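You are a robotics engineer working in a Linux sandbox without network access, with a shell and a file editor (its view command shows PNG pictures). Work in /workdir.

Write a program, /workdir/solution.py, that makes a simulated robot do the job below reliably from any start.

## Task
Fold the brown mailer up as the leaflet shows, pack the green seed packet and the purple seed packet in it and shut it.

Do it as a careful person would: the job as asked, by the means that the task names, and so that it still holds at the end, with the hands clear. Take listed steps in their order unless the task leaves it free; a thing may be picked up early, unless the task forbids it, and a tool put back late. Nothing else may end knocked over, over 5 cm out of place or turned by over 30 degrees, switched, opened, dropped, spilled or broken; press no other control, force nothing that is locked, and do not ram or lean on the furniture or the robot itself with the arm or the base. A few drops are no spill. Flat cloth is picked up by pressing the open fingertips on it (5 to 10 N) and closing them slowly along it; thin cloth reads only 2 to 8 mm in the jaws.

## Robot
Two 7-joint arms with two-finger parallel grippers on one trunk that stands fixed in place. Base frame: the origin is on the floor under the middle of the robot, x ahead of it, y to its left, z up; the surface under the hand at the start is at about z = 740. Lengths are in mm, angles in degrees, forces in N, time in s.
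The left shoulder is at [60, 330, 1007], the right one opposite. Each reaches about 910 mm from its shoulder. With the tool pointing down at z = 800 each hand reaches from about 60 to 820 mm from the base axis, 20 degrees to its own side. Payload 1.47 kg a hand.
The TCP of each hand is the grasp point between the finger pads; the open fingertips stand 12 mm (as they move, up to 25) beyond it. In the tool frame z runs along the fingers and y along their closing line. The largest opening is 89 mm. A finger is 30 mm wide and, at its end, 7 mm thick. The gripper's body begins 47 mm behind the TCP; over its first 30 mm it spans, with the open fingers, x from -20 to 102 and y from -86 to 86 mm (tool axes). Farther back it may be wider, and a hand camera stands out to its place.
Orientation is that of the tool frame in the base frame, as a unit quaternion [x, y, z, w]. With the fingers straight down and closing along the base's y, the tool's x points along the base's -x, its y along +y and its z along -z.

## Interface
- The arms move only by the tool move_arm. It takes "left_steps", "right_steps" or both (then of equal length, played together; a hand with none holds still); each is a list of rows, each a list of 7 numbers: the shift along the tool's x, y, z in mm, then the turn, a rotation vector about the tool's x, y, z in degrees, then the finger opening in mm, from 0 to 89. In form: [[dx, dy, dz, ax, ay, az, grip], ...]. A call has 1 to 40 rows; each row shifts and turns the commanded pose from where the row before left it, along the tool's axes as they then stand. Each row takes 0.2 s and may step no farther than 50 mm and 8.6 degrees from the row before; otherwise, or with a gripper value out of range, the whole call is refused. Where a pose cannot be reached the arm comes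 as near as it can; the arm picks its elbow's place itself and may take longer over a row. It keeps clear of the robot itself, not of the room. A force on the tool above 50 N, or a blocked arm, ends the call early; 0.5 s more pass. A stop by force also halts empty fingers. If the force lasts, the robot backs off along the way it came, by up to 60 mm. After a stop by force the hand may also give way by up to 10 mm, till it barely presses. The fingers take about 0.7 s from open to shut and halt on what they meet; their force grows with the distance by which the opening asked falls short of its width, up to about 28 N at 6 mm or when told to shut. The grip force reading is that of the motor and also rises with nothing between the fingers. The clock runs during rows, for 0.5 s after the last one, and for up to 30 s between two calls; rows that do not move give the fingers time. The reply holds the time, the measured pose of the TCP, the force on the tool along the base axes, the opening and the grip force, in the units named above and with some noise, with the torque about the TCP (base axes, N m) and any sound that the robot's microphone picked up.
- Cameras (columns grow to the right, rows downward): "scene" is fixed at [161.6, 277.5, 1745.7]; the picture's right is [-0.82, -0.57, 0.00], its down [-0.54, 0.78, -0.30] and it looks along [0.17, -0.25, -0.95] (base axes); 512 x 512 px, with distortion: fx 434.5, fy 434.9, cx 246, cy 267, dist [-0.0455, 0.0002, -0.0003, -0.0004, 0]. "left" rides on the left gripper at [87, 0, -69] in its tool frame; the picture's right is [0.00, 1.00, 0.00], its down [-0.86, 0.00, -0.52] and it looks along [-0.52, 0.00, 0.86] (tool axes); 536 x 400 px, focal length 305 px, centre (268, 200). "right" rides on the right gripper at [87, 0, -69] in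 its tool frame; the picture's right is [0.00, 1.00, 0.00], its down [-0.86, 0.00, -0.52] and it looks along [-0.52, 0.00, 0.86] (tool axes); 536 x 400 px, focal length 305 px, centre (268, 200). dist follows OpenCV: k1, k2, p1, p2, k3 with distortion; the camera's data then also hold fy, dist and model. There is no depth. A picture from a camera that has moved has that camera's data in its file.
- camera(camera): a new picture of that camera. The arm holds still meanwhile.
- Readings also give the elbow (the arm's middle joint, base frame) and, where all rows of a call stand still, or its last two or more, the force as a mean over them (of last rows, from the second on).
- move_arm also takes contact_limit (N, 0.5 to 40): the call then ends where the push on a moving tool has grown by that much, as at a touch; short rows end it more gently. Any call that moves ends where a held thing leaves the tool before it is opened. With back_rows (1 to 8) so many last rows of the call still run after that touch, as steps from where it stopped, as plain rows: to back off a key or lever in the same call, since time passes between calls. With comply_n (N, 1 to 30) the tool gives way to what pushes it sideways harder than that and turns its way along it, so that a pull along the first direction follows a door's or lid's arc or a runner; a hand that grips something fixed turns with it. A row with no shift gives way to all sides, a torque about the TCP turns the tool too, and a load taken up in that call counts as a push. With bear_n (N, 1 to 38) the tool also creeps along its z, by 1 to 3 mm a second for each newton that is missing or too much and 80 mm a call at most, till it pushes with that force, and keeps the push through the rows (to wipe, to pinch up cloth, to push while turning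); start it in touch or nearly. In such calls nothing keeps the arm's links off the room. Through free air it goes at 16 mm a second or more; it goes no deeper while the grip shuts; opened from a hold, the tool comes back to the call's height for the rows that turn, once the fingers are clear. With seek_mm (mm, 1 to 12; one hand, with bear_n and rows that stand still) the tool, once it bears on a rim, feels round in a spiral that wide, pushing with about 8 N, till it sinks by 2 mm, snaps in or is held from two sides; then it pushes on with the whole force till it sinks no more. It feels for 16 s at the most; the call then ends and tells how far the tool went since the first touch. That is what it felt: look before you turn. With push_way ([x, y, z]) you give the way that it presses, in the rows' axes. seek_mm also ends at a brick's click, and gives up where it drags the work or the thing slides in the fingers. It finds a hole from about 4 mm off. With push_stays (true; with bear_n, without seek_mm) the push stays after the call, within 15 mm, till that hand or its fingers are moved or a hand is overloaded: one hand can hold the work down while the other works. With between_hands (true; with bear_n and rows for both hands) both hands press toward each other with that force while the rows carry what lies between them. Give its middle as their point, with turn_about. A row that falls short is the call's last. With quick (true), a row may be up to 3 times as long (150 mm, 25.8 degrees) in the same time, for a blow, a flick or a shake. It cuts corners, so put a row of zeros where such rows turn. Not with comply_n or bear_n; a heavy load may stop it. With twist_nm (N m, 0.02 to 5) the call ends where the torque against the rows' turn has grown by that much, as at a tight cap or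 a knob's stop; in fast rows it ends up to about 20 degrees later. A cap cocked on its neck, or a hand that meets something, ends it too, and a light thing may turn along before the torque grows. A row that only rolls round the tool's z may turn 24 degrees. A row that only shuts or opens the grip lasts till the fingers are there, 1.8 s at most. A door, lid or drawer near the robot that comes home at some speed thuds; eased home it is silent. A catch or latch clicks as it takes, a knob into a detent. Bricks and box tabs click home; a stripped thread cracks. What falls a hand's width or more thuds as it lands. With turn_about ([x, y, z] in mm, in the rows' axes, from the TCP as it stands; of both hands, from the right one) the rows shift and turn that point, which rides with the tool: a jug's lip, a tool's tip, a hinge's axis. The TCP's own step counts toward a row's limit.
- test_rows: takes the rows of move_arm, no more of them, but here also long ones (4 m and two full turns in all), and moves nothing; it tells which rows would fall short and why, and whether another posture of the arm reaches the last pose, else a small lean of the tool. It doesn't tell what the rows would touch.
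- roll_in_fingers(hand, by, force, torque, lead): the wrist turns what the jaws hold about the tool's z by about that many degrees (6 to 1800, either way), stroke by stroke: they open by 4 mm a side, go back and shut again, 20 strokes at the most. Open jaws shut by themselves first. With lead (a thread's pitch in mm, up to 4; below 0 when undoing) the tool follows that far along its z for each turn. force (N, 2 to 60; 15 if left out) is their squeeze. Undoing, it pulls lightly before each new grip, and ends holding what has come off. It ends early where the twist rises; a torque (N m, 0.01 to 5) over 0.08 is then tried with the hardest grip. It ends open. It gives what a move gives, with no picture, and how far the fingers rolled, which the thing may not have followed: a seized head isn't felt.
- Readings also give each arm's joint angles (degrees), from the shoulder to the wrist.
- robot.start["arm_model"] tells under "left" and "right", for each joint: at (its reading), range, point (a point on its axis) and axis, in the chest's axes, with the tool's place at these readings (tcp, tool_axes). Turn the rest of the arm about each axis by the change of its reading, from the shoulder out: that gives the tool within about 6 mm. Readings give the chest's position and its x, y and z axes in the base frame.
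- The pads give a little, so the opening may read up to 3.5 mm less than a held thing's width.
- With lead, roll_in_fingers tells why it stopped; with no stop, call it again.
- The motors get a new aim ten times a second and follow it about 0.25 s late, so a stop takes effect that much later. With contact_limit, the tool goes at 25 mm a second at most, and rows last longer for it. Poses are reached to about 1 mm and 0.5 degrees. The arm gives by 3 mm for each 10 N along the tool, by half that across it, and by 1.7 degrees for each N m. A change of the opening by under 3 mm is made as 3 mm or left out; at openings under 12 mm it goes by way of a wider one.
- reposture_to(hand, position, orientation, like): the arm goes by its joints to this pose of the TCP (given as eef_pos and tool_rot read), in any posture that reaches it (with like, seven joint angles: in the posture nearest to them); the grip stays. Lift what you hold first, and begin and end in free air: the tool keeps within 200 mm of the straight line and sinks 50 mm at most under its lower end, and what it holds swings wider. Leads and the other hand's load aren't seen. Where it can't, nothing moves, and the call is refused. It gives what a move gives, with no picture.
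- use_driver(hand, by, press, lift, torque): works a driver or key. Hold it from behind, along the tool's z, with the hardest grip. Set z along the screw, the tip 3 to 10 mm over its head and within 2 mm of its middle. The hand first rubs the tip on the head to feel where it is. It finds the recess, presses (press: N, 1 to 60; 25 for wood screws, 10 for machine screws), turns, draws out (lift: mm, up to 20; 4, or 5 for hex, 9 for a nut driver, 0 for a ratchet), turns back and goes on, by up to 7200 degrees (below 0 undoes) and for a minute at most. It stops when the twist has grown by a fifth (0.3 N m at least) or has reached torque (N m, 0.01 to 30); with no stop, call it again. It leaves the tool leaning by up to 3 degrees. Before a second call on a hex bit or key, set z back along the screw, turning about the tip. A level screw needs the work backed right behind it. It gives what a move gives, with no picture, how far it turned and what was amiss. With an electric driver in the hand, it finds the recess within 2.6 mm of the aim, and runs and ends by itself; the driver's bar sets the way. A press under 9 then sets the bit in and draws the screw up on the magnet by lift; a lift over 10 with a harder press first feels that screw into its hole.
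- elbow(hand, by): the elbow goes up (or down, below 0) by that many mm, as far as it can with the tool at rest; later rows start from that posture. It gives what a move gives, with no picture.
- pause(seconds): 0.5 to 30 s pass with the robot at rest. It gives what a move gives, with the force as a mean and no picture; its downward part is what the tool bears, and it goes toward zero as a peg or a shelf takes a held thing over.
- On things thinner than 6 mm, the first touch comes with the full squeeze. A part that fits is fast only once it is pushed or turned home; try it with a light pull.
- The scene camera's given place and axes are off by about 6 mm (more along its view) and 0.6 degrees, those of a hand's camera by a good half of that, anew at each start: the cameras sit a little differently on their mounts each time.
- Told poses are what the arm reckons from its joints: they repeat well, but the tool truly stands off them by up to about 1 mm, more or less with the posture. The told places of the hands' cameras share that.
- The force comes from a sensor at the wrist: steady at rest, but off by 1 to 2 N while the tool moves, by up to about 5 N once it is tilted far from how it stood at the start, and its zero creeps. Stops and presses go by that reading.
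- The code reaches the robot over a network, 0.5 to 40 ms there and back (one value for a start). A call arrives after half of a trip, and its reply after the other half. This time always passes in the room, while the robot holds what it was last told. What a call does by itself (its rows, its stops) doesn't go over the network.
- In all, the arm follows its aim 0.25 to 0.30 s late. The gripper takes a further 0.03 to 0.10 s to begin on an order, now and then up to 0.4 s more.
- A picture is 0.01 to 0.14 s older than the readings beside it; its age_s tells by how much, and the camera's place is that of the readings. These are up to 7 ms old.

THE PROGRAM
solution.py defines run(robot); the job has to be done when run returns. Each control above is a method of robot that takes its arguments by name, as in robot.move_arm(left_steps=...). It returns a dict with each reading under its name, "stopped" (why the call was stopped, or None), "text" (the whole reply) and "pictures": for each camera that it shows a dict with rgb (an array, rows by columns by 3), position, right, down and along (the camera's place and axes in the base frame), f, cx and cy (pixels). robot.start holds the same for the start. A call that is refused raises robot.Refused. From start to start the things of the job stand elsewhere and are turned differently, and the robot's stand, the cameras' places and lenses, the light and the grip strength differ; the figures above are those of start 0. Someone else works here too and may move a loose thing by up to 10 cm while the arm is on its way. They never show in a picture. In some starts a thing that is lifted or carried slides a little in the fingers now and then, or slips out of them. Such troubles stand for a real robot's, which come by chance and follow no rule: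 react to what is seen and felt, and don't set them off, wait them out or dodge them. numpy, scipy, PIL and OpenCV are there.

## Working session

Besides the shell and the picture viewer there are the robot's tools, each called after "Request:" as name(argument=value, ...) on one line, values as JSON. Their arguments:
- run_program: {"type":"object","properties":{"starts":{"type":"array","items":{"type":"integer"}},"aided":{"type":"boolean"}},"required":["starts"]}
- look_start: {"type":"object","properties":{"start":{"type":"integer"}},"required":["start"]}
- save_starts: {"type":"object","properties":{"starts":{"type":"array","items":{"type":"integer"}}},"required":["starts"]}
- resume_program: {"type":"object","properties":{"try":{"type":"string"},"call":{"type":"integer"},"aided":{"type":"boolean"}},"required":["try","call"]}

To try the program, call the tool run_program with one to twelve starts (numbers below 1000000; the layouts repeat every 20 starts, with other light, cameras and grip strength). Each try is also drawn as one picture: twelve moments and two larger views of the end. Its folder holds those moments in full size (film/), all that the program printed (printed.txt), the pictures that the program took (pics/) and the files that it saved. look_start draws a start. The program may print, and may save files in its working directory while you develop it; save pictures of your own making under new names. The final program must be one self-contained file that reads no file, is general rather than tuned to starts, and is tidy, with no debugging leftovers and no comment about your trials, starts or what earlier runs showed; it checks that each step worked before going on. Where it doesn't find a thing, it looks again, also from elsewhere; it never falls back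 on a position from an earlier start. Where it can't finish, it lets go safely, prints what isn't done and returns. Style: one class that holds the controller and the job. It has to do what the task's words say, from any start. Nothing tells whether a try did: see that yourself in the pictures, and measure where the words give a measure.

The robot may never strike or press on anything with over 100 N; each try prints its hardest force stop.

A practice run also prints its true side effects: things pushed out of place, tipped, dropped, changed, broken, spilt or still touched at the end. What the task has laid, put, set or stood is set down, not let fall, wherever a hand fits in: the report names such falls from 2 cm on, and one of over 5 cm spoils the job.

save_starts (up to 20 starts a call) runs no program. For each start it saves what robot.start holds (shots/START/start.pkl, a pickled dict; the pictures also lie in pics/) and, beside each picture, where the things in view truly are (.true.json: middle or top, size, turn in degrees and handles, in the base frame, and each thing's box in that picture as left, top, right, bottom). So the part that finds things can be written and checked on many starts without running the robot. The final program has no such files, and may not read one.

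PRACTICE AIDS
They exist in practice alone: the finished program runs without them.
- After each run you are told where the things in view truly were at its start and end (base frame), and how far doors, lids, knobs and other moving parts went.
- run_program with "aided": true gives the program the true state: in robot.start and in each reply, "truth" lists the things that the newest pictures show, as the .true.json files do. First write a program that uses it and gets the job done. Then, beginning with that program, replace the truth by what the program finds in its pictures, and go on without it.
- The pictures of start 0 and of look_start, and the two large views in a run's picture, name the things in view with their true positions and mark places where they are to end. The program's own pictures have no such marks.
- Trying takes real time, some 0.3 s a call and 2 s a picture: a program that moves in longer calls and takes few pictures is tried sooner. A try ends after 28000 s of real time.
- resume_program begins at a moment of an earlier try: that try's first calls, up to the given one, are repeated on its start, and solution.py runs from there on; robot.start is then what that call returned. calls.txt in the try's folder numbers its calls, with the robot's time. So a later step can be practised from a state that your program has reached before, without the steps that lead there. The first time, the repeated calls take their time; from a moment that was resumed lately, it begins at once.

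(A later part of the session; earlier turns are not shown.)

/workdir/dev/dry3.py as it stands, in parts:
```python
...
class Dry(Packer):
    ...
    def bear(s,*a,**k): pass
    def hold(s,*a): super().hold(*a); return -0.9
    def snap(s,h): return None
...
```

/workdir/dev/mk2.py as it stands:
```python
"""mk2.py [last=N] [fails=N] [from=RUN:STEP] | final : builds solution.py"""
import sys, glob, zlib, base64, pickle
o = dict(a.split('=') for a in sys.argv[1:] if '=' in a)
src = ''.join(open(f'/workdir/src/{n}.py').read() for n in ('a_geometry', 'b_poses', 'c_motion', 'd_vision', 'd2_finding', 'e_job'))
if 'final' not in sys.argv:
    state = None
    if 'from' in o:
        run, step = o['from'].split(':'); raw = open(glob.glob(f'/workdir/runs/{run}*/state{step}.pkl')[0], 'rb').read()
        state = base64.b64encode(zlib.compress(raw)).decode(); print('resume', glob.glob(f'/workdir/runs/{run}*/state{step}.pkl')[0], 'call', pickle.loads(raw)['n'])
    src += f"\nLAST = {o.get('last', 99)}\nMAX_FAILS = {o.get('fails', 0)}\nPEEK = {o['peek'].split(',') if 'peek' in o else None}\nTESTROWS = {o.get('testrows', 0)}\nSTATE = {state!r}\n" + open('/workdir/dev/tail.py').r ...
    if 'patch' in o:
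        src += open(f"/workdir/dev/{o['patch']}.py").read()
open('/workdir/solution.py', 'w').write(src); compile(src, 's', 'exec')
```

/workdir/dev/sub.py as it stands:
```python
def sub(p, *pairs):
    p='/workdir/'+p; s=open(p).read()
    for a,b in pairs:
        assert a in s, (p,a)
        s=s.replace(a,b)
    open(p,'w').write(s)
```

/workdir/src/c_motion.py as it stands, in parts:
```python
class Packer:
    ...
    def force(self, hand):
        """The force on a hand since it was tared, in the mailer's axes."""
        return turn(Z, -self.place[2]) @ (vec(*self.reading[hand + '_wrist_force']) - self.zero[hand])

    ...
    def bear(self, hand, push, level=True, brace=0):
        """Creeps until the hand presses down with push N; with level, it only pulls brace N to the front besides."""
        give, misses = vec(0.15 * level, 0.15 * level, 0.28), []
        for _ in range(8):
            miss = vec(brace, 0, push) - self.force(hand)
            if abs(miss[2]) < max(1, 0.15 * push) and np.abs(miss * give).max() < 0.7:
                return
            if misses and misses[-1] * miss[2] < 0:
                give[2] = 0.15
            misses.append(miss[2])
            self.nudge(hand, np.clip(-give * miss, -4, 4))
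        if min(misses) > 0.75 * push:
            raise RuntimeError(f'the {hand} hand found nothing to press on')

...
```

Request:
run_program(starts=[800,822,528], aided=true)

```text
start 800: the program ran to its end; ended at 100 s after 70 calls; force stops 0; side effects: none; picture: runs/100_start800/film.png
truly, at the start (base frame, mm): brown mailer middle [304.0, 152.0, 741.0], turned -91.0 degrees; seed packet middle [263.0, -120.0, 749.0], turned 107.0 degrees; brown mailer inside top [308.0, 152.0, 743.0], turned -91.0 degrees; seed packet middle [455.0, -81.0, 749.0], turned -162.0 degrees; drive brush middle [436.0, -173.0, 769.0], turned -90.0 degrees; brown mailer left lid wing middle [463.0, 238.0, 741.0], turned to 0.0 degrees (shut 90.0, open 0.0); short brush middle [420.0, -241.0, 769.0], turned -90.0 degrees; brown mailer left back ear middle [384.0, 247.0, 741.0], turned to 0.0 degrees (shut 90.0, open 0.0); roller rest middle [420.0, -206.0, 747.0], turned -90.0 degrees; brown mailer lid middle [462.0, 149.0, 741.0], turned to -0.0 degrees (shut 90.0, open 0.0); brown mailer back wall middle [384.0, 151.0, 741.0], turned to -0.0 degrees (shut 90.0, open 0.0); brown mailer tuck flap middle [536.0, 148.0, 741.0], turned to -0.0 degrees (shut 90.0, open 0.0); brown mailer left outer wall middle [306.0, 261.0, 741.0], turned to -0.0 degrees (shut 90.0, open 0.0); brown mailer left wall top middle [307.0, 295.0, 741.0], turned to -0.0 degrees (shut 90.0, open 0.0); brown mailer left inner wall middle [307.0, 328.0, 741.0], turned to -0.0 degrees (shut 90.0, open 0.0); brown mailer right inner wall middle [301.0, -24.0, 741.0], turned to -0.0 degrees (shut 90.0, open 0.0)
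truly, at the end (base frame, mm): brown mailer middle [321.0, 148.0, 742.0], turned -90.0 degrees; seed packet middle [263.0, -120.0, 749.0], turned 107.0 degrees; brown mailer inside top [325.0, 148.0, 743.0], turned -90.0 degrees; seed packet middle [455.0, -81.0, 749.0], turned -162.0 degrees; brown mailer left outer wall middle [322.0, 257.0, 741.0], turned to -0.0 degrees (shut 90.0, open 0.0); brown mailer front wall middle [242.0, 148.0, 742.0], turned to 0.0 degrees (shut 90.0, open 0.0); brown mailer left front ear middle [244.0, 244.0, 742.0], turned to 0.1 degrees (shut 90.0, open 0.0); brown mailer back wall middle [401.0, 147.0, 742.0], turned to 0.0 degrees (shut 90.0, open 0.0); brown mailer left wall top middle [322.0, 291.0, 742.0], turned to 0.5 degrees (shut 90.0, open 0.0); brown mailer left back ear middle [400.0, 244.0, 742.0], turned to 0.1 degrees (shut 90.0, open 0.0); brown mailer left inner wall middle [322.0, 323.0, 742.0], turned to -0.0 degrees (shut 90.0, open 0.0); brown mailer right outer wall middle [321.0, 39.0, 742.0], turned to -0.0 degrees (shut 90.0, open 0.0); brown mailer right front ear middle [243.0, 52.0, 742.0], turned to 0.0 degrees (shut 90.0, open 0.0); brown mailer right back ear middle [399.0, 51.0, 742.0], turned to 0.0 degrees (shut 90.0, open 0.0); splash guard middle [316.0, -490.0, 790.0], turned -90.0 degrees; brown mailer left lid wing middle [479.0, 236.0, 742.0], turned to 0.0 degrees (shut 90.0, open 0.0)
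truly, parts that move: brown mailer left lid wing turns from 90 (shut) to 0 (open) degrees: 0 at the start, 0 to 0 on the way, 0 at the end; brown mailer left back ear turns from 90 (shut) to 0 (open) degrees: 0 at the start, 0 to 0.1 on the way, 0.1 at the end; brown mailer lid turns from 90 (shut) to 0 (open) degrees: -0 at the start, -0 to -0 on the way, -0 at the end; brown mailer back wall turns from 90 (shut) to 0 (open) degrees: -0 at the start, -0 to -0 on the way, 0 at the end; brown mailer tuck flap turns from 90 (shut) to 0 (open) degrees: -0 at the start, -0 to -0 on the way, -0 at the end; brown mailer left outer wall turns from 90 (shut) to 0 (open) degrees: -0 at the start, -0 to -0 on the way, -0 at the end; brown mailer left wall top turns from 90 (shut) to 0 (open) degrees: -0 at the start, -0 to 0.5 on the way, 0.5 at the end; brown mailer left inner wall turns from 90 (shut) to 0 (open) degrees: -0 at the start, -0 to -0 on the way, -0 at the end

start 822: the program ran to its end; ended at 100 s after 72 calls; force stops 0; side effects: none; picture: runs/100_start822/film.png
truly, at the start (base frame, mm): brown mailer middle [457.0, 101.0, 741.0], turned -64.0 degrees; seed packet middle [386.0, -119.0, 749.0], turned -129.0 degrees; brown mailer inside top [460.0, 102.0, 743.0], turned -64.0 degrees; seed packet middle [605.0, -161.0, 749.0], turned 127.0 degrees; drive brush middle [536.0, -273.0, 769.0], turned -90.0 degrees; short brush middle [520.0, -341.0, 769.0], turned -90.0 degrees; roller rest middle [520.0, -306.0, 747.0], turned -90.0 degrees; brown mailer right inner wall middle [533.0, -58.0, 741.0], turned to -0.0 degrees (shut 90.0, open 0.0); brown mailer left back ear middle [485.0, 221.0, 741.0], turned to 0.0 degrees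 (shut 90.0, open 0.0); brown mailer left outer wall middle [409.0, 199.0, 741.0], turned to -0.0 degrees (shut 90.0, open 0.0); brown mailer right wall top middle [518.0, -28.0, 741.0], turned to -0.0 degrees (shut 90.0, open 0.0); brown mailer left wall top middle [395.0, 229.0, 741.0], turned to -0.0 degrees (shut 90.0, open 0.0); brown mailer back wall middle [528.0, 135.0, 741.0], turned to -0.0 degrees (shut 90.0, open 0.0); brown mailer left inner wall middle [380.0, 259.0, 741.0], turned to -0.0 degrees (shut 90.0, open 0.0); brown mailer left front ear middle [345.0, 154.0, 741.0], turned to -0.0 degrees (shut 90.0, open 0.0); brown mailer left lid wing middle [560.0, 249.0, 741.0], turned to 0.0 degrees (shut 90.0, open 0.0)
truly, at the end (base frame, mm): brown mailer middle [458.0, 125.0, 742.0], turned -75.0 degrees; seed packet middle [386.0, -119.0, 749.0], turned -129.0 degrees; brown mailer inside top [462.0, 126.0, 743.0], turned -75.0 degrees; seed packet middle [605.0, -161.0, 749.0], turned 127.0 degrees; brown mailer left outer wall middle [431.0, 230.0, 742.0], turned to -0.0 degrees (shut 90.0, open 0.0); brown mailer left front ear middle [358.0, 198.0, 742.0], turned to 0.0 degrees (shut 90.0, open 0.0); brown mailer left wall top middle [422.0, 263.0, 742.0], turned to 0.3 degrees (shut 90.0, open 0.0); brown mailer front wall middle [381.0, 105.0, 742.0], turned to 0.1 degrees (shut 90.0, open 0.0); brown mailer left back ear middle [509.0, 238.0, 742.0], turned to 0.1 degrees (shut 90.0, open 0.0); brown mailer back wall middle [535.0, 145.0, 742.0], turned to -0.0 degrees (shut 90.0, open 0.0); brown mailer left inner wall middle [414.0, 295.0, 742.0], turned to -0.0 degrees (shut 90.0, open 0.0); brown mailer right outer wall middle [486.0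, 19.0, 742.0], turned to -0.0 degrees (shut 90.0, open 0.0); brown mailer left lid wing middle [588.0, 251.0, 742.0], turned to 0.0 degrees (shut 90.0, open 0.0); brown mailer right front ear middle [407.0, 12.0, 742.0], turned to 0.1 degrees (shut 90.0, open 0.0); brown mailer lid middle [610.0, 165.0, 742.0], turned to -0.0 degrees (shut 90.0, open 0.0); brown mailer right back ear middle [558.0, 51.0, 742.0], turned to 0.1 degrees (shut 90.0, open 0.0)
truly, parts that move: brown mailer right inner wall turns from 90 (shut) to 0 (open) degrees: -0 at the start, -0 to -0 on the way, 0 at the end; brown mailer left back ear turns from 90 (shut) to 0 (open) degrees: 0 at the start, 0 to 0.1 on the way, 0.1 at the end; brown mailer left outer wall turns from 90 (shut) to 0 (open) degrees: -0 at the start, -0 to -0 on the way, -0 at the end; brown mailer right wall top turns from 90 (shut) to 0 (open) degrees: -0 at the start, -0 to 0.3 on the way, 0.3 at the end; brown mailer left wall top turns from 90 (shut) to 0 (open) degrees: -0 at the start, -0 to 0.3 on the way, 0.3 at the end; brown mailer back wall turns from 90 (shut) to 0 (open) degrees: -0 at the start, -0 to -0 on the way, -0 at the end; brown mailer left inner wall turns from 90 (shut) to 0 (open) degrees: -0 at the start, -0 to -0 on the way, -0 at the end; brown mailer left front ear turns from 90 (shut) to 0 (open) degrees: -0 at the start, -0 to -0 on the way, 0 at the end

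start 528: the program ran to its end; ended at 54 s after 39 calls; force stops 0; side effects: none; picture: runs/100_start528/film.png
truly, at the start (base frame, mm): brown mailer middle [431.0, 212.0, 741.0], turned -83.0 degrees; seed packet middle [424.0, -56.0, 749.0], turned -110.0 degrees; brown mailer inside top [435.0, 212.0, 743.0], turned -83.0 degrees; seed packet middle [561.0, -26.0, 749.0], turned -49.0 degrees; divider middle [445.0, 511.0, 789.0], turned 0.0 degrees; brown mailer left back ear middle [497.0, 317.0, 741.0], turned to 0.0 degrees (shut 90.0, open 0.0); brown mailer left wall top middle [414.0, 354.0, 741.0], turned to -0.0 degrees (shut 90.0, open 0.0); brown mailer left inner wall middle [410.0, 386.0, 741.0], turned to -0.0 degrees (shut 90.0, open 0.0); drive brush middle [486.0, -173.0, 769.0], turned -90.0 degrees; brown mailer left outer wall middle [418.0, 320.0, 741.0], turned to -0.0 degrees (shut 90.0, open 0.0); brown mailer left lid wing middle [576.0, 319.0, 741.0], turned to 0.0 degrees (shut 90.0, open 0.0); short slat middle [445.0, 545.0, 770.0], turned 0.0 degrees; brown mailer back wall middle [510.0, 221.0, 741.0], turned to -0.0 degrees (shut 90.0, open 0.0); brown mailer right inner wall middle [452.0, 37.0, 741.0], turned to -0.0 degrees (shut 90.0, open 0.0); brown mailer left front ear middle [342.0, 298.0, 741.0], turned to -0.0 degrees (shut 90.0, open 0.0); short brush middle [470.0, -241.0, 769.0], turned -90.0 degrees
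truly, at the end (base frame, mm): brown mailer middle [431.0, 212.0, 741.0], turned -83.0 degrees; seed packet middle [424.0, -56.0, 749.0], turned -110.0 degrees; brown mailer inside top [435.0, 212.0, 743.0], turned -83.0 degrees; seed packet middle [561.0, -26.0, 749.0], turned -49.0 degrees; brown mailer right wall top middle [448.0, 70.0, 741.0], turned to -0.0 degrees (shut 90.0, open 0.0); brown mailer right outer wall middle [444.0, 103.0, 741.0], turned to -0.0 degrees (shut 90.0, open 0.0); brown mailer right inner wall middle [452.0, 37.0, 741.0], turned to -0.0 degrees (shut 90.0, open 0.0); brown mailer right front ear middle [365.0, 107.0, 741.0], turned to -0.0 degrees (shut 90.0, open 0.0); brown mailer right back ear middle [520.0, 125.0, 741.0], turned to 0.0 degrees (shut 90.0, open 0.0); brown mailer front wall middle [352.0, 202.0, 741.0], turned to 0.0 degrees (shut 90.0, open 0.0); brown mailer back wall middle [510.0, 221.0, 741.0], turned to -0.0 degrees (shut 90.0, open 0.0); brown mailer right lid wing middle [598.0, 142.0, 741.0], turned to 0.0 degrees (shut 90.0, open 0.0); divider middle [445.0, 511.0, 789.0], turned 0.0 degrees; brown mailer lid middle [587.0, 231.0, 741.0], turned to -0.0 degrees (shut 90.0, open 0.0); drive brush middle [486.0, -173.0, 769.0], turned -90.0 degrees; short slat middle [445.0, 545.0, 770.0], turned 0.0 degrees
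truly, parts that move: brown mailer left back ear turns from 90 (shut) to 0 (open) degrees: 0 at the start, 0 to 0 on the way, 0 at the end; brown mailer left wall top turns from 90 (shut) to 0 (open) degrees: -0 at the start, -0 to -0 on the way, -0 at the end; brown mailer left inner wall turns from 90 (shut) to 0 (open) degrees: -0 at the start, -0 to -0 on the way, -0 at the end; brown mailer left outer wall turns from 90 (shut) to 0 (open) degrees: -0 at the start, -0 to -0 on the way, -0 at the end; brown mailer left lid wing turns from 90 (shut) to 0 (open) degrees: 0 at the start, 0 to 0 on the way, 0 at the end; brown mailer back wall turns from 90 (shut) to 0 (open) degrees: -0 at the start, -0 to -0 on the way, -0 at the end; brown mailer right inner wall turns from 90 (shut) to 0 (open) degrees: -0 at the start, -0 to -0 on the way, -0 at the end; brown mailer left front ear turns from 90 (shut) to 0 (open) degrees: -0 at the start, -0 to -0 on the way, -0 at the end
```

```bash
cd /workdir && cp /tmp/sol_097.py solution.py; for s in 800 822 528; do grep "\[x\]" runs/100_start$s/notes.txt | cut -c7-150 | awk 'NR<=5 || /TROUBLE/'; done
```

```text
(no output)
```

```bash
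cd /workdir && tail -3 runs/100_start528/notes.txt | cut -c1-200; sed -n 153,156p dev/tail.py; sed -i '153,156s/hold(self, \*a)/hold(self, *a, **k)/;153,156s/super().hold(\*a)/super().hold(*a, **k)/' dev/tail.py; sed -i 's/def hold(s,\*a): super().hold(\*a)/def hold(s,*a,**k): super().hold(*a,**k)/' dev/dry3.py; sed -n 153,156p dev/tail.py; python dev/mk2.py last=1 fails=99 patch=x11
```

```text
             ~~~~~~~~~^^^^^^^^^^^^^^^^^^^^^^^^^^^^^^^^^^
TypeError: Dev.hold() got an unexpected keyword argument 'brace'

    def hold(self, *a):
        r = super().hold(*a)
        print(f'  [{self.robot.n}] held at height {r:.1f}')
        return r
    def hold(self, *a, **k):
        r = super().hold(*a, **k)
        print(f'  [{self.robot.n}] held at height {r:.1f}')
        return r
```

Request:
run_program(starts=[800,822], aided=true)

```text
start 800: the program ran to its end; ended at 1153 s after 969 calls; force stops 0; side effects: none; picture: runs/101_start800/film.png
truly, at the start (base frame, mm): brown mailer middle [304.0, 152.0, 741.0], turned -91.0 degrees; seed packet middle [263.0, -120.0, 749.0], turned 107.0 degrees; brown mailer inside top [308.0, 152.0, 743.0], turned -91.0 degrees; seed packet middle [455.0, -81.0, 749.0], turned -162.0 degrees; drive brush middle [436.0, -173.0, 769.0], turned -90.0 degrees; brown mailer left lid wing middle [463.0, 238.0, 741.0], turned to 0.0 degrees (shut 90.0, open 0.0); short brush middle [420.0, -241.0, 769.0], turned -90.0 degrees; brown mailer left back ear middle [384.0, 247.0, 741.0], turned to 0.0 degrees (shut 90.0, open 0.0); roller rest middle [420.0, -206.0, 747.0], turned -90.0 degrees; brown mailer lid middle [462.0, 149.0, 741.0], turned to -0.0 degrees (shut 90.0, open 0.0); brown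 mailer back wall middle [384.0, 151.0, 741.0], turned to -0.0 degrees (shut 90.0, open 0.0); brown mailer tuck flap middle [536.0, 148.0, 741.0], turned to -0.0 degrees (shut 90.0, open 0.0); brown mailer left outer wall middle [306.0, 261.0, 741.0], turned to -0.0 degrees (shut 90.0, open 0.0); brown mailer left wall top middle [307.0, 295.0, 741.0], turned to -0.0 degrees (shut 90.0, open 0.0); brown mailer left inner wall middle [307.0, 328.0, 741.0], turned to -0.0 degrees (shut 90.0, open 0.0); brown mailer right inner wall middle [301.0, -24.0, 741.0], turned to -0.0 degrees (shut 90.0, open 0.0)
truly, at the end (base frame, mm): brown mailer middle [308.0, 150.0, 742.0], turned -90.0 degrees; seed packet middle [263.0, -120.0, 749.0], turned 107.0 degrees; brown mailer inside top [312.0, 150.0, 743.0], turned -90.0 degrees; seed packet middle [455.0, -81.0, 749.0], turned -162.0 degrees; brown mailer back wall middle [388.0, 150.0, 742.0], turned to 0.0 degrees (shut 90.0, open 0.0); brown mailer front wall middle [229.0, 150.0, 742.0], turned to 0.3 degrees (shut 90.0, open 0.0); brown mailer right front ear middle [230.0, 54.0, 742.0], turned to 0.0 degrees (shut 90.0, open 0.0); brown mailer right back ear middle [386.0, 54.0, 742.0], turned to 0.1 degrees (shut 90.0, open 0.0); brown mailer left back ear middle [386.0, 247.0, 742.0], turned to 0.4 degrees (shut 90.0, open 0.0); brown mailer right outer wall middle [308.0, 41.0, 742.0], turned to 0.1 degrees (shut 90.0, open 0.0); brown mailer left outer wall middle [308.0, 259.0, 742.0], turned to 0.0 degrees (shut 90.0, open 0.0); brown mailer lid middle [466.0, 150.0, 742.0], turned to 0.0 degrees (shut 90.0, open 0.0); brown mailer left front ear middle [230.0, 246.0, 742.0], turned to 0.2 degrees (shut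 90.0, open 0.0); brown mailer right wall top middle [308.0, 7.0, 742.0], turned to 0.3 degrees (shut 90.0, open 0.0); brown mailer left wall top middle [308.0, 293.0, 742.0], turned to 0.3 degrees (shut 90.0, open 0.0); brown mailer right lid wing middle [465.0, 61.0, 742.0], turned to 0.2 degrees (shut 90.0, open 0.0)
truly, parts that move: brown mailer left lid wing turns from 90 (shut) to 0 (open) degrees: 0 at the start, 0 to 0.2 on the way, 0.2 at the end; brown mailer left back ear turns from 90 (shut) to 0 (open) degrees: 0 at the start, 0 to 0.4 on the way, 0.4 at the end; brown mailer lid turns from 90 (shut) to 0 (open) degrees: -0 at the start, -0 to -0 on the way, 0 at the end; brown mailer back wall turns from 90 (shut) to 0 (open) degrees: -0 at the start, -0 to 0.1 on the way, 0 at the end; brown mailer tuck flap turns from 90 (shut) to 0 (open) degrees: -0 at the start, -0 to -0 on the way, -0 at the end; brown mailer left outer wall turns from 90 (shut) to 0 (open) degrees: -0 at the start, -0 to 0.4 on the way, 0 at the end; brown mailer left wall top turns from 90 (shut) to 0 (open) degrees: -0 at the start, -0 to 0.6 on the way, 0.3 at the end; brown mailer left inner wall turns from 90 (shut) to 0 (open) degrees: -0 at the start, -0.1 to -0 on the way, -0.1 at the end
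left {'braced': '000000000000000000000000'}

start 822: the program ran to its end; ended at 1099 s after 986 calls; force stops 0; side effects: none; picture: runs/101_start822/film.png
truly, at the start (base frame, mm): brown mailer middle [457.0, 101.0, 741.0], turned -64.0 degrees; seed packet middle [386.0, -119.0, 749.0], turned -129.0 degrees; brown mailer inside top [460.0, 102.0, 743.0], turned -64.0 degrees; seed packet middle [605.0, -161.0, 749.0], turned 127.0 degrees; drive brush middle [536.0, -273.0, 769.0], turned -90.0 degrees; short brush middle [520.0, -341.0, 769.0], turned -90.0 degrees; roller rest middle [520.0, -306.0, 747.0], turned -90.0 degrees; brown mailer right inner wall middle [533.0, -58.0, 741.0], turned to -0.0 degrees (shut 90.0, open 0.0); brown mailer left back ear middle [485.0, 221.0, 741.0], turned to 0.0 degrees (shut 90.0, open 0.0); brown mailer left outer wall middle [409.0, 199.0, 741.0], turned to -0.0 degrees (shut 90.0, open 0.0); brown mailer right wall top middle [518.0, -28.0, 741.0], turned to -0.0 degrees (shut 90.0, open 0.0); brown mailer left wall top middle [395.0, 229.0, 741.0], turned to -0.0 degrees (shut 90.0, open 0.0); brown mailer back wall middle [528.0, 135.0, 741.0], turned to -0.0 degrees (shut 90.0, open 0.0); brown mailer left inner wall middle [380.0, 259.0, 741.0], turned to -0.0 degrees (shut 90.0, open 0.0); brown mailer left front ear middle [345.0, 154.0, 741.0], turned to -0.0 degrees (shut 90.0, open 0.0); brown mailer left lid wing middle [560.0, 249.0, 741.0], turned to 0.0 degrees (shut 90.0, open 0.0)
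truly, at the end (base frame, mm): brown mailer middle [411.0, 128.0, 742.0], turned -78.0 degrees; seed packet middle [386.0, -119.0, 749.0], turned -129.0 degrees; brown mailer inside top [415.0, 129.0, 743.0], turned -78.0 degrees; seed packet middle [605.0, -161.0, 749.0], turned 127.0 degrees; brown mailer back wall middle [489.0, 145.0, 742.0], turned to 0.0 degrees (shut 90.0, open 0.0); brown mailer front wall middle [334.0, 111.0, 742.0], turned to 1.1 degrees (shut 90.0, open 0.0); brown mailer right front ear middle [355.0, 18.0, 742.0], turned to -0.0 degrees (shut 90.0, open 0.0); brown mailer right back ear middle [508.0, 51.0, 742.0], turned to 0.1 degrees (shut 90.0, open 0.0); brown mailer left back ear middle [467.0, 239.0, 742.0], turned to 0.3 degrees (shut 90.0, open 0.0); brown mailer right outer wall middle [434.0, 22.0, 742.0], turned to 0.1 degrees (shut 90.0, open 0.0); brown mailer left outer wall middle [388.0, 235.0, 742.0], turned to 0.1 degrees (shut 90.0, open 0.0); brown mailer lid middle [565.0, 162.0, 742.0], turned to 0.0 degrees (shut 90.0, open 0.0); brown mailer left front ear middle [315.0, 206.0, 742.0], turned to -0.0 degrees (shut 90.0, open 0.0); brown mailer right wall top middle [442.0, -11.0, 742.0], turned to 0.0 degrees (shut 90.0, open 0.0); brown mailer left wall top middle [381.0, 268.0, 742.0], turned to 0.1 degrees (shut 90.0, open 0.0); brown mailer right lid wing middle [584.0, 74.0, 742.0], turned to 0.1 degrees (shut 90.0, open 0.0)
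truly, parts that move: brown mailer right inner wall turns from 90 (shut) to 0 (open) degrees: -0 at the start, -0 to -0 on the way, -0 at the end; brown mailer left back ear turns from 90 (shut) to 0 (open) degrees: 0 at the start, 0 to 0.3 on the way, 0.3 at the end; brown mailer left outer wall turns from 90 (shut) to 0 (open) degrees: -0 at the start, -0 to 0.3 on the way, 0.1 at the end; brown mailer right wall top turns from 90 (shut) to 0 (open) degrees: -0 at the start, -0 to 0.2 on the way, 0 at the end; brown mailer left wall top turns from 90 (shut) to 0 (open) degrees: -0 at the start, -0 to 0.4 on the way, 0.1 at the end; brown mailer back wall turns from 90 (shut) to 0 (open) degrees: -0 at the start, -0 to 0.1 on the way, 0 at the end; brown mailer left inner wall turns from 90 (shut) to 0 (open) degrees: -0 at the start, -0 to -0 on the way, -0 at the end; brown mailer left front ear turns from 90 (shut) to 0 (open) degrees: -0 at the start, -0 to -0 on the way, -0 at the end
left {'braced': '000000000000000000000000'}
```

```bash
cd /workdir && cp /tmp/sol_097.py solution.py; for s in 800 822; do grep -c "\[x\]" runs/101_start$s/notes.txt; grep "\[x\]" runs/101_start$s/notes.txt | cut -c7-150 | awk 'NR<=8 || /TROUBLE/'; done
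```

```text
24
0 braced left f0=[ 2.5  0.8 25.1] f1=[ 2.9  0.6 24.3] slid=[1.5 0.1 0. ] n=5 push=12.8 h=0.1
1 braced left f0=[ 3.1  0.8 22.5] f1=[ 3.5  1.1 21.8] slid=[ 2.6 -0.3  0. ] n=6 push=12.5 h=0.3
2 braced left f0=[ 2.6  1.  22.7] f1=[ 3.1  1.2 22.4] slid=[ 2.1 -0.2 -0.1] n=6 push=12.6 h=0.3
3 braced left f0=[ 2.7  1.1 23.7] f1=[ 2.8  1.4 23.3] slid=[ 2.  -0.4  0. ] n=3 push=13.2 h=0.4
4 braced left f0=[ 2.3  1.7 23.2] f1=[ 2.5  1.9 22.6] slid=[ 2.5 -0.3  0. ] n=3 push=13.4 h=0.3
5 braced left f0=[ 2.3  1.3 23.3] f1=[ 2.6  1.1 22.4] slid=[ 1.5 -0.1  0. ] n=2 push=13.4 h=0.2
6 braced left f0=[ 2.1  1.4 25.1] f1=[ 2.6  1.5 24.4] slid=[1.2 0.4 0. ] n=5 push=12.9 h=0.4
7 braced left f0=[ 3.1  0.5 24.5] f1=[ 3.1  0.6 23.9] slid=[ 2.  -0.2  0. ] n=5 push=11.8 h=0.2
24
0 braced left f0=[ 2.4  0.7 23.5] f1=[ 3.1  0.5 22.9] slid=[1.4 1.1 0. ] n=5 push=13.7 h=0.2
1 braced left f0=[ 2.5  0.7 24.7] f1=[ 3.   0.7 23.9] slid=[ 1.7 -0.2  0. ] n=4 push=13.8 h=0.1
2 braced left f0=[ 3.2  0.5 24.5] f1=[ 3.8  0.9 23.7] slid=[ 2.  -0.1  0. ] n=4 push=14.4 h=0.3
3 braced left f0=[ 3.2  1.1 23.9] f1=[ 3.7  0.8 23.5] slid=[ 1.9 -0.4  0. ] n=4 push=14.2 h=0.4
4 braced left f0=[ 2.3  1.5 24. ] f1=[ 2.8  1.  23.3] slid=[ 1.4 -0.3  0. ] n=4 push=14.2 h=0.2
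5 braced left f0=[ 2.5  1.7 24.3] f1=[ 2.9  1.6 23.8] slid=[ 2.  -0.2  0. ] n=5 push=13.6 h=0.2
6 braced left f0=[ 2.1  1.5 24.5] f1=[ 2.8  1.4 23.9] slid=[ 1.6 -0.2  0. ] n=5 push=13.7 h=0.1
7 braced left f0=[ 3.8  0.2 23.3] f1=[ 4.1  0.6 22.6] slid=[ 1.2 -0.4 -0.1] n=4 push=15.2 h=0.3
```

```bash
cd /workdir && python - <<'EOF'
exec(open('/workdir/dev/sub.py').read())
sub('src/c_motion.py',
 ('''        """Creeps until the hand presses down with push N; with level, it only pulls brace N to the front besides."""
''', '''        """Creeps until the hand presses down with that force.

        With level, the only side force left is brace, toward the mailer's front, ready to meet a push from there.
        """
'''))
EOF
python dev/mk2.py final && diff /tmp/sol_097.py solution.py; awk 'length>120' solution.py | wc -l; python -m pyflakes solution.py; grep -n -i "open(\|truth\|start [0-9]\|trial\|debug\|TODO\|imwrite\|\.save(" solution.py; grep -n "print(" solution.py; sed -n 1,22p solution.py
```

```text
828,829c828,832
<     def bear(self, hand, push, level=True):
<         """Creeps until the hand presses down with that force; with level, without a side force."""
---
>     def bear(self, hand, push, level=True, brace=0):
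>         """Creeps until the hand presses down with that force.
> 
>         With level, the only side force left is brace, toward the mailer's front, ready to meet a push from there.
>         """
832c835
<             miss = push * Z - self.force(hand)
---
>             miss = vec(brace, 0, push) - self.force(hand)
1519c1522
<     def hold(self, hand, pose, push):
---
>     def hold(self, hand, pose, push, brace=0):
1526c1529
<         self.bear(hand, push)
---
>         self.bear(hand, push, brace=brace)
1606c1609
<         height = self.hold(holder, BASE_HOLD, 25) + 0.9
---
>         height = self.hold(holder, BASE_HOLD, 25, brace=6.5) + 0.9
0
992:                print(f'backing off: {trouble}')
2197:                print(f'{title}: {trouble}')
2208:        print('Not done: ' + ', '.join(title for title, _ in left) if left else 'The mailer is packed and shut.')
"""Folds a roll-end mailer from its flat blank, packs two seed packets in it and shuts it.

Lengths are in mm, angles in degrees, forces in N. A hand pose is a tuple (TCP, tool axes,
finger opening). The mailer frame has its origin on the table under the middle of the base
panel, with u toward the lid, v to the left and z up; a place is its (x, y, yaw) on the table.
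"""
import re
from contextlib import suppress

import cv2
import numpy as np
from scipy.optimize import minimize
from scipy.spatial.transform import Rotation

SIGN = {'left': 1, 'right': -1}
OTHER = {'left': 'right', 'right': 'left'}
COLOURS = ('green', 'purple')
X, Y, Z = np.eye(3)


# ------------------------------------------------------------------------------- geometry
python3.13: No module named pyflakes
```

Request:
run_program(starts=[1101,1128,1149,1170,1193,1215,1236,1257,1279,1300,1322,1352], aided=false)

```text
start 1101: the program ran to its end; ended at 1206 s after 733 calls; force stops 0; side effects: none; picture: runs/102_start1101/film.png
truly, at the start (base frame, mm): brown mailer middle [348.0, 59.0, 741.0], turned -101.0 degrees; seed packet middle [435.0, -174.0, 749.0], turned 148.0 degrees; brown mailer inside top [352.0, 58.0, 743.0], turned -101.0 degrees; seed packet middle [543.0, -213.0, 749.0], turned -51.0 degrees; drive brush middle [436.0, -373.0, 769.0], turned -90.0 degrees; divider middle [395.0, 311.0, 789.0], turned 0.0 degrees; brown mailer left back ear middle [443.0, 139.0, 741.0], turned to 0.0 degrees (shut 90.0, open 0.0); brown mailer left outer wall middle [369.0, 166.0, 741.0], turned to -0.0 degrees (shut 90.0, open 0.0); short brush middle [420.0, -441.0, 769.0], turned -90.0 degrees; brown mailer left wall top middle [375.0, 199.0, 741.0], turned to -0.0 degrees (shut 90.0, open 0.0); brown mailer left inner wall middle [381.0, 232.0, 741.0], turned to -0.0 degrees (shut 90.0, open 0.0); brown mailer left lid wing middle [519.0, 117.0, 741.0], turned to 0.0 degrees (shut 90.0, open 0.0); roller rest middle [420.0, -406.0, 747.0], turned -90.0 degrees; brown mailer back wall middle [426.0, 44.0, 741.0],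 turned to -0.0 degrees (shut 90.0, open 0.0); short slat middle [395.0, 345.0, 770.0], turned 0.0 degrees; brown mailer left front ear middle [290.0, 168.0, 741.0], turned to -0.0 degrees (shut 90.0, open 0.0)
truly, at the end (base frame, mm): brown mailer middle [492.0, 12.0, 741.0], turned -90.0 degrees; corner post middle [315.0, 526.0, 801.0], turned -180.0 degrees; short slat middle [395.0, 413.0, 770.0], turned 0.0 degrees; short slat middle [395.0, 447.0, 770.0], turned 0.0 degrees; divider middle [395.0, 311.0, 789.0], turned 0.0 degrees; short slat middle [395.0, 379.0, 770.0], turned 0.0 degrees; short brush middle [420.0, -441.0, 769.0], turned -90.0 degrees; short slat middle [395.0, 345.0, 770.0], turned 0.0 degrees; drive brush middle [436.0, -373.0, 769.0], turned -90.0 degrees; short slat holder middle [395.0, 379.0, 750.0], turned -90.0 degrees; roller rest middle [420.0, -406.0, 747.0], turned -90.0 degrees; bearing keeper middle [309.0, -556.0, 758.0], turned 0.0 degrees; bearing keeper middle [257.0, -556.0, 758.0], turned 0.0 degrees; brusher frame middle [457.0, -593.0, 791.0], turned -90.0 degrees; post holder middle [287.0, 607.0, 749.0], turned -90.0 degrees; splash guard middle [316.0, -690.0, 790.0], turned -90.0 degrees
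truly, parts that move: brown mailer left back ear turns from 90 (shut) to 0 (open) degrees: 0 at the start, -21.5 to 156 on the way, 89.4 at the end; brown mailer left outer wall turns from 90 (shut) to 0 (open) degrees: -0 at the start, -0 to 90.5 on the way, 89.5 at the end; brown mailer left wall top turns from 90 (shut) to 0 (open) degrees: -0 at the start, -0 to 99.5 on the way, 91.4 at the end; brown mailer left inner wall turns from 90 (shut) to 0 (open) degrees: -0 at the start, -0.1 to 116.7 on the way, 88 at the end; brown mailer left lid wing turns from 90 (shut) to 0 (open) degrees: 0 at the start, 0 to 166.2 on the way, 96.2 at the end; brown mailer back wall turns from 90 (shut) to 0 (open) degrees: -0 at the start, -0 to 145.6 on the way, 91 at the end; brown mailer left front ear turns from 90 (shut) to 0 (open) degrees: -0 at the start, -47.8 to 165.2 on the way, 89.4 at the end; brown mailer right inner wall turns from 90 (shut) to 0 (open) degrees: -0 at the start, -0 to 111.7 on the way, 86.6 at the end
The mailer is packed and shut.

start 1128: the program ran to its end; ended at 1293 s after 794 calls; force stops 0; side effects: none; picture: runs/102_start1128/film.png
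truly, at the start (base frame, mm): brown mailer middle [431.0, 212.0, 741.0], turned -83.0 degrees; seed packet middle [424.0, -56.0, 749.0], turned -110.0 degrees; brown mailer inside top [435.0, 212.0, 743.0], turned -83.0 degrees; seed packet middle [561.0, -26.0, 749.0], turned -49.0 degrees; drive brush middle [486.0, -173.0, 769.0], turned -90.0 degrees; corner post middle [365.0, 726.0, 801.0], turned -180.0 degrees; brown mailer right inner wall middle [452.0, 37.0, 741.0], turned to -0.0 degrees (shut 90.0, open 0.0); short brush middle [470.0, -241.0, 769.0], turned -90.0 degrees; roller rest middle [470.0, -206.0, 747.0], turned -90.0 degrees; brown mailer right wall top middle [448.0, 70.0, 741.0], turned to -0.0 degrees (shut 90.0, open 0.0); brown mailer right outer wall middle [444.0, 103.0, 741.0], turned to -0.0 degrees (shut 90.0, open 0.0); short slat middle [445.0, 647.0, 770.0], turned 0.0 degrees; brown mailer right front ear middle [365.0, 107.0, 741.0], turned to -0.0 degrees (shut 90.0, open 0.0); short slat middle [445.0, 613.0, 770.0], turned 0.0 degrees; brown mailer right back ear middle [520.0, 125.0, 741.0], turned to 0.0 degrees (shut 90.0, open 0.0); short slat middle [445.0, 579.0, 770.0], turned 0.0 degrees
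truly, at the end (base frame, mm): brown mailer middle [540.0, 104.0, 741.0], turned -79.0 degrees; splash guard middle [366.0, -490.0, 790.0], turned -90.0 degrees; divider middle [445.0, 511.0, 789.0], turned 0.0 degrees; bearing keeper middle [307.0, -356.0, 758.0], turned 0.0 degrees; bearing keeper middle [359.0, -356.0, 758.0], turned 0.0 degrees; fittings board middle [335.0, -468.0, 752.0], turned -90.0 degrees; short slat middle [445.0, 545.0, 770.0], turned 0.0 degrees; brusher frame middle [507.0, -393.0, 791.0], turned -90.0 degrees; short slat middle [445.0, 579.0, 770.0], turned 0.0 degrees; short slat middle [445.0, 613.0, 770.0], turned 0.0 degrees; short brush middle [470.0, -241.0, 769.0], turned -90.0 degrees; short slat holder middle [445.0, 579.0, 750.0], turned -90.0 degrees; short slat middle [445.0, 647.0, 770.0], turned 0.0 degrees; corner post middle [365.0, 726.0, 801.0], turned -180.0 degrees; brown mailer left wall top middle [527.0, 178.0, 802.0], turned to 91.5 degrees (shut 90.0, open 0.0); roller rest middle [470.0, -206.0, 747.0], turned -90.0 degrees
truly, parts that move: brown mailer right inner wall turns from 90 (shut) to 0 (open) degrees: -0 at the start, -0 to 112.4 on the way, 86.9 at the end; brown mailer right wall top turns from 90 (shut) to 0 (open) degrees: -0 at the start, -0.6 to 99.4 on the way, 92.4 at the end; brown mailer right outer wall turns from 90 (shut) to 0 (open) degrees: -0 at the start, -0.1 to 90.5 on the way, 89.6 at the end; brown mailer right front ear turns from 90 (shut) to 0 (open) degrees: -0 at the start, -49.8 to 158.3 on the way, 90.1 at the end; brown mailer right back ear turns from 90 (shut) to 0 (open) degrees: 0 at the start, -22.5 to 155.1 on the way, 89.4 at the end; brown mailer left inner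 wall turns from 90 (shut) to 0 (open) degrees: -0 at the start, -0.1 to 111.5 on the way, 87.8 at the end; brown mailer left wall top turns from 90 (shut) to 0 (open) degrees: -0 at the start, -0.1 to 99.5 on the way, 91.5 at the end; brown mailer left front ear turns from 90 (shut) to 0 (open) degrees: -0 at the start, -49.8 to 162.9 on the way, 89.4 at the end
fold the back wall up: the front wall slipped out of the fingers
fold the back wall up: the mailer is not seen as it should be
The mailer is packed and shut.

start 1149: the program ran to its end; ended at 1198 s after 730 calls; force stops 0; side effects: none; picture: runs/102_start1149/film.png
truly, at the start (base frame, mm): brown mailer middle [308.0, 130.0, 741.0], turned -78.0 degrees; seed packet middle [331.0, -199.0, 749.0], turned -78.0 degrees; brown mailer inside top [312.0, 131.0, 743.0], turned -78.0 degrees; seed packet middle [491.0, -76.0, 749.0], turned 168.0 degrees; brown mailer left lid wing middle [444.0, 249.0, 741.0], turned to 0.0 degrees (shut 90.0, open 0.0); divider middle [395.0, 411.0, 789.0], turned 0.0 degrees; brown mailer left back ear middle [365.0, 240.0, 741.0], turned to 0.0 degrees (shut 90.0, open 0.0); brown mailer lid middle [463.0, 162.0, 741.0], turned to -0.0 degrees (shut 90.0, open 0.0); brown mailer tuck flap middle [535.0, 177.0, 741.0], turned to -0.0 degrees (shut 90.0, open 0.0); brown mailer back wall middle [386.0, 147.0, 741.0], turned to -0.0 degrees (shut 90.0, open 0.0); drive brush middle [436.0, -273.0, 769.0], turned -90.0 degrees; short slat middle [395.0, 445.0, 770.0], turned 0.0 degrees; brown mailer left outer wall middle [286.0, 237.0, 741.0], turned to -0.0 degrees (shut 90.0, open 0.0); brown mailer left wall top middle [280.0, 270.0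, 741.0], turned to -0.0 degrees (shut 90.0, open 0.0); brown mailer right lid wing middle [480.0, 75.0, 741.0], turned to 0.0 degrees (shut 90.0, open 0.0); brown mailer left inner wall middle [273.0, 303.0, 741.0], turned to -0.0 degrees (shut 90.0, open 0.0)
truly, at the end (base frame, mm): brown mailer middle [523.0, 41.0, 741.0], turned -89.0 degrees; divider middle [395.0, 411.0, 789.0], turned 0.0 degrees; short slat middle [395.0, 445.0, 770.0], turned 0.0 degrees; bearing keeper middle [309.0, -456.0, 758.0], turned 0.0 degrees; short slat middle [395.0, 479.0, 770.0], turned 0.0 degrees; bearing keeper middle [257.0, -456.0, 758.0], turned 0.0 degrees; short slat middle [395.0, 513.0, 770.0], turned 0.0 degrees; short brush middle [420.0, -341.0, 769.0], turned -90.0 degrees; splash guard middle [316.0, -590.0, 790.0], turned -90.0 degrees; short slat middle [395.0, 547.0, 770.0], turned 0.0 degrees; corner post middle [315.0, 626.0, 801.0], turned -180.0 degrees; short slat holder middle [395.0, 479.0, 750.0], turned -90.0 degrees; brusher frame middle [457.0, -493.0, 791.0], turned -90.0 degrees; drive brush middle [436.0, -273.0, 769.0], turned -90.0 degrees; roller rest middle [420.0, -306.0, 747.0], turned -90.0 degrees; fittings board middle [285.0, -568.0, 752.0], turned -90.0 degrees
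truly, parts that move: brown mailer left lid wing turns from 90 (shut) to 0 (open) degrees: 0 at the start, 0 to 165.9 on the way, 96.2 at the end; brown mailer left back ear turns from 90 (shut) to 0 (open) degrees: 0 at the start, -27.5 to 155.1 on the way, 89.4 at the end; brown mailer lid turns from 90 (shut) to 0 (open) degrees: -0 at the start, -86.8 to 91.5 on the way, 91.5 at the end; brown mailer tuck flap turns from 90 (shut) to 0 (open) degrees: -0 at the start, -0.5 to 117.4 on the way, 88.1 at the end; brown mailer back wall turns from 90 (shut) to 0 (open) degrees: -0 at the start, -0 to 147.7 on the way, 91.1 at the end; brown mailer left outer wall turns from 90 (shut) to 0 (open) degrees: -0 at the start, -0.1 to 90.5 on the way, 89.6 at the end; brown mailer left wall top turns from 90 (shut) to 0 (open) degrees: -0 at the start, -0.7 to 99.5 on the way, 92.1 at the end; brown mailer right lid wing turns from 90 (shut) to 0 (open) degrees: 0 at the start, 0 to 165.3 on the way, 96 at the end
The mailer is packed and shut.

start 1170: the program ran to its end; ended at 1099 s after 681 calls; force stops 0; side effects: none; picture: runs/102_start1170/film.png
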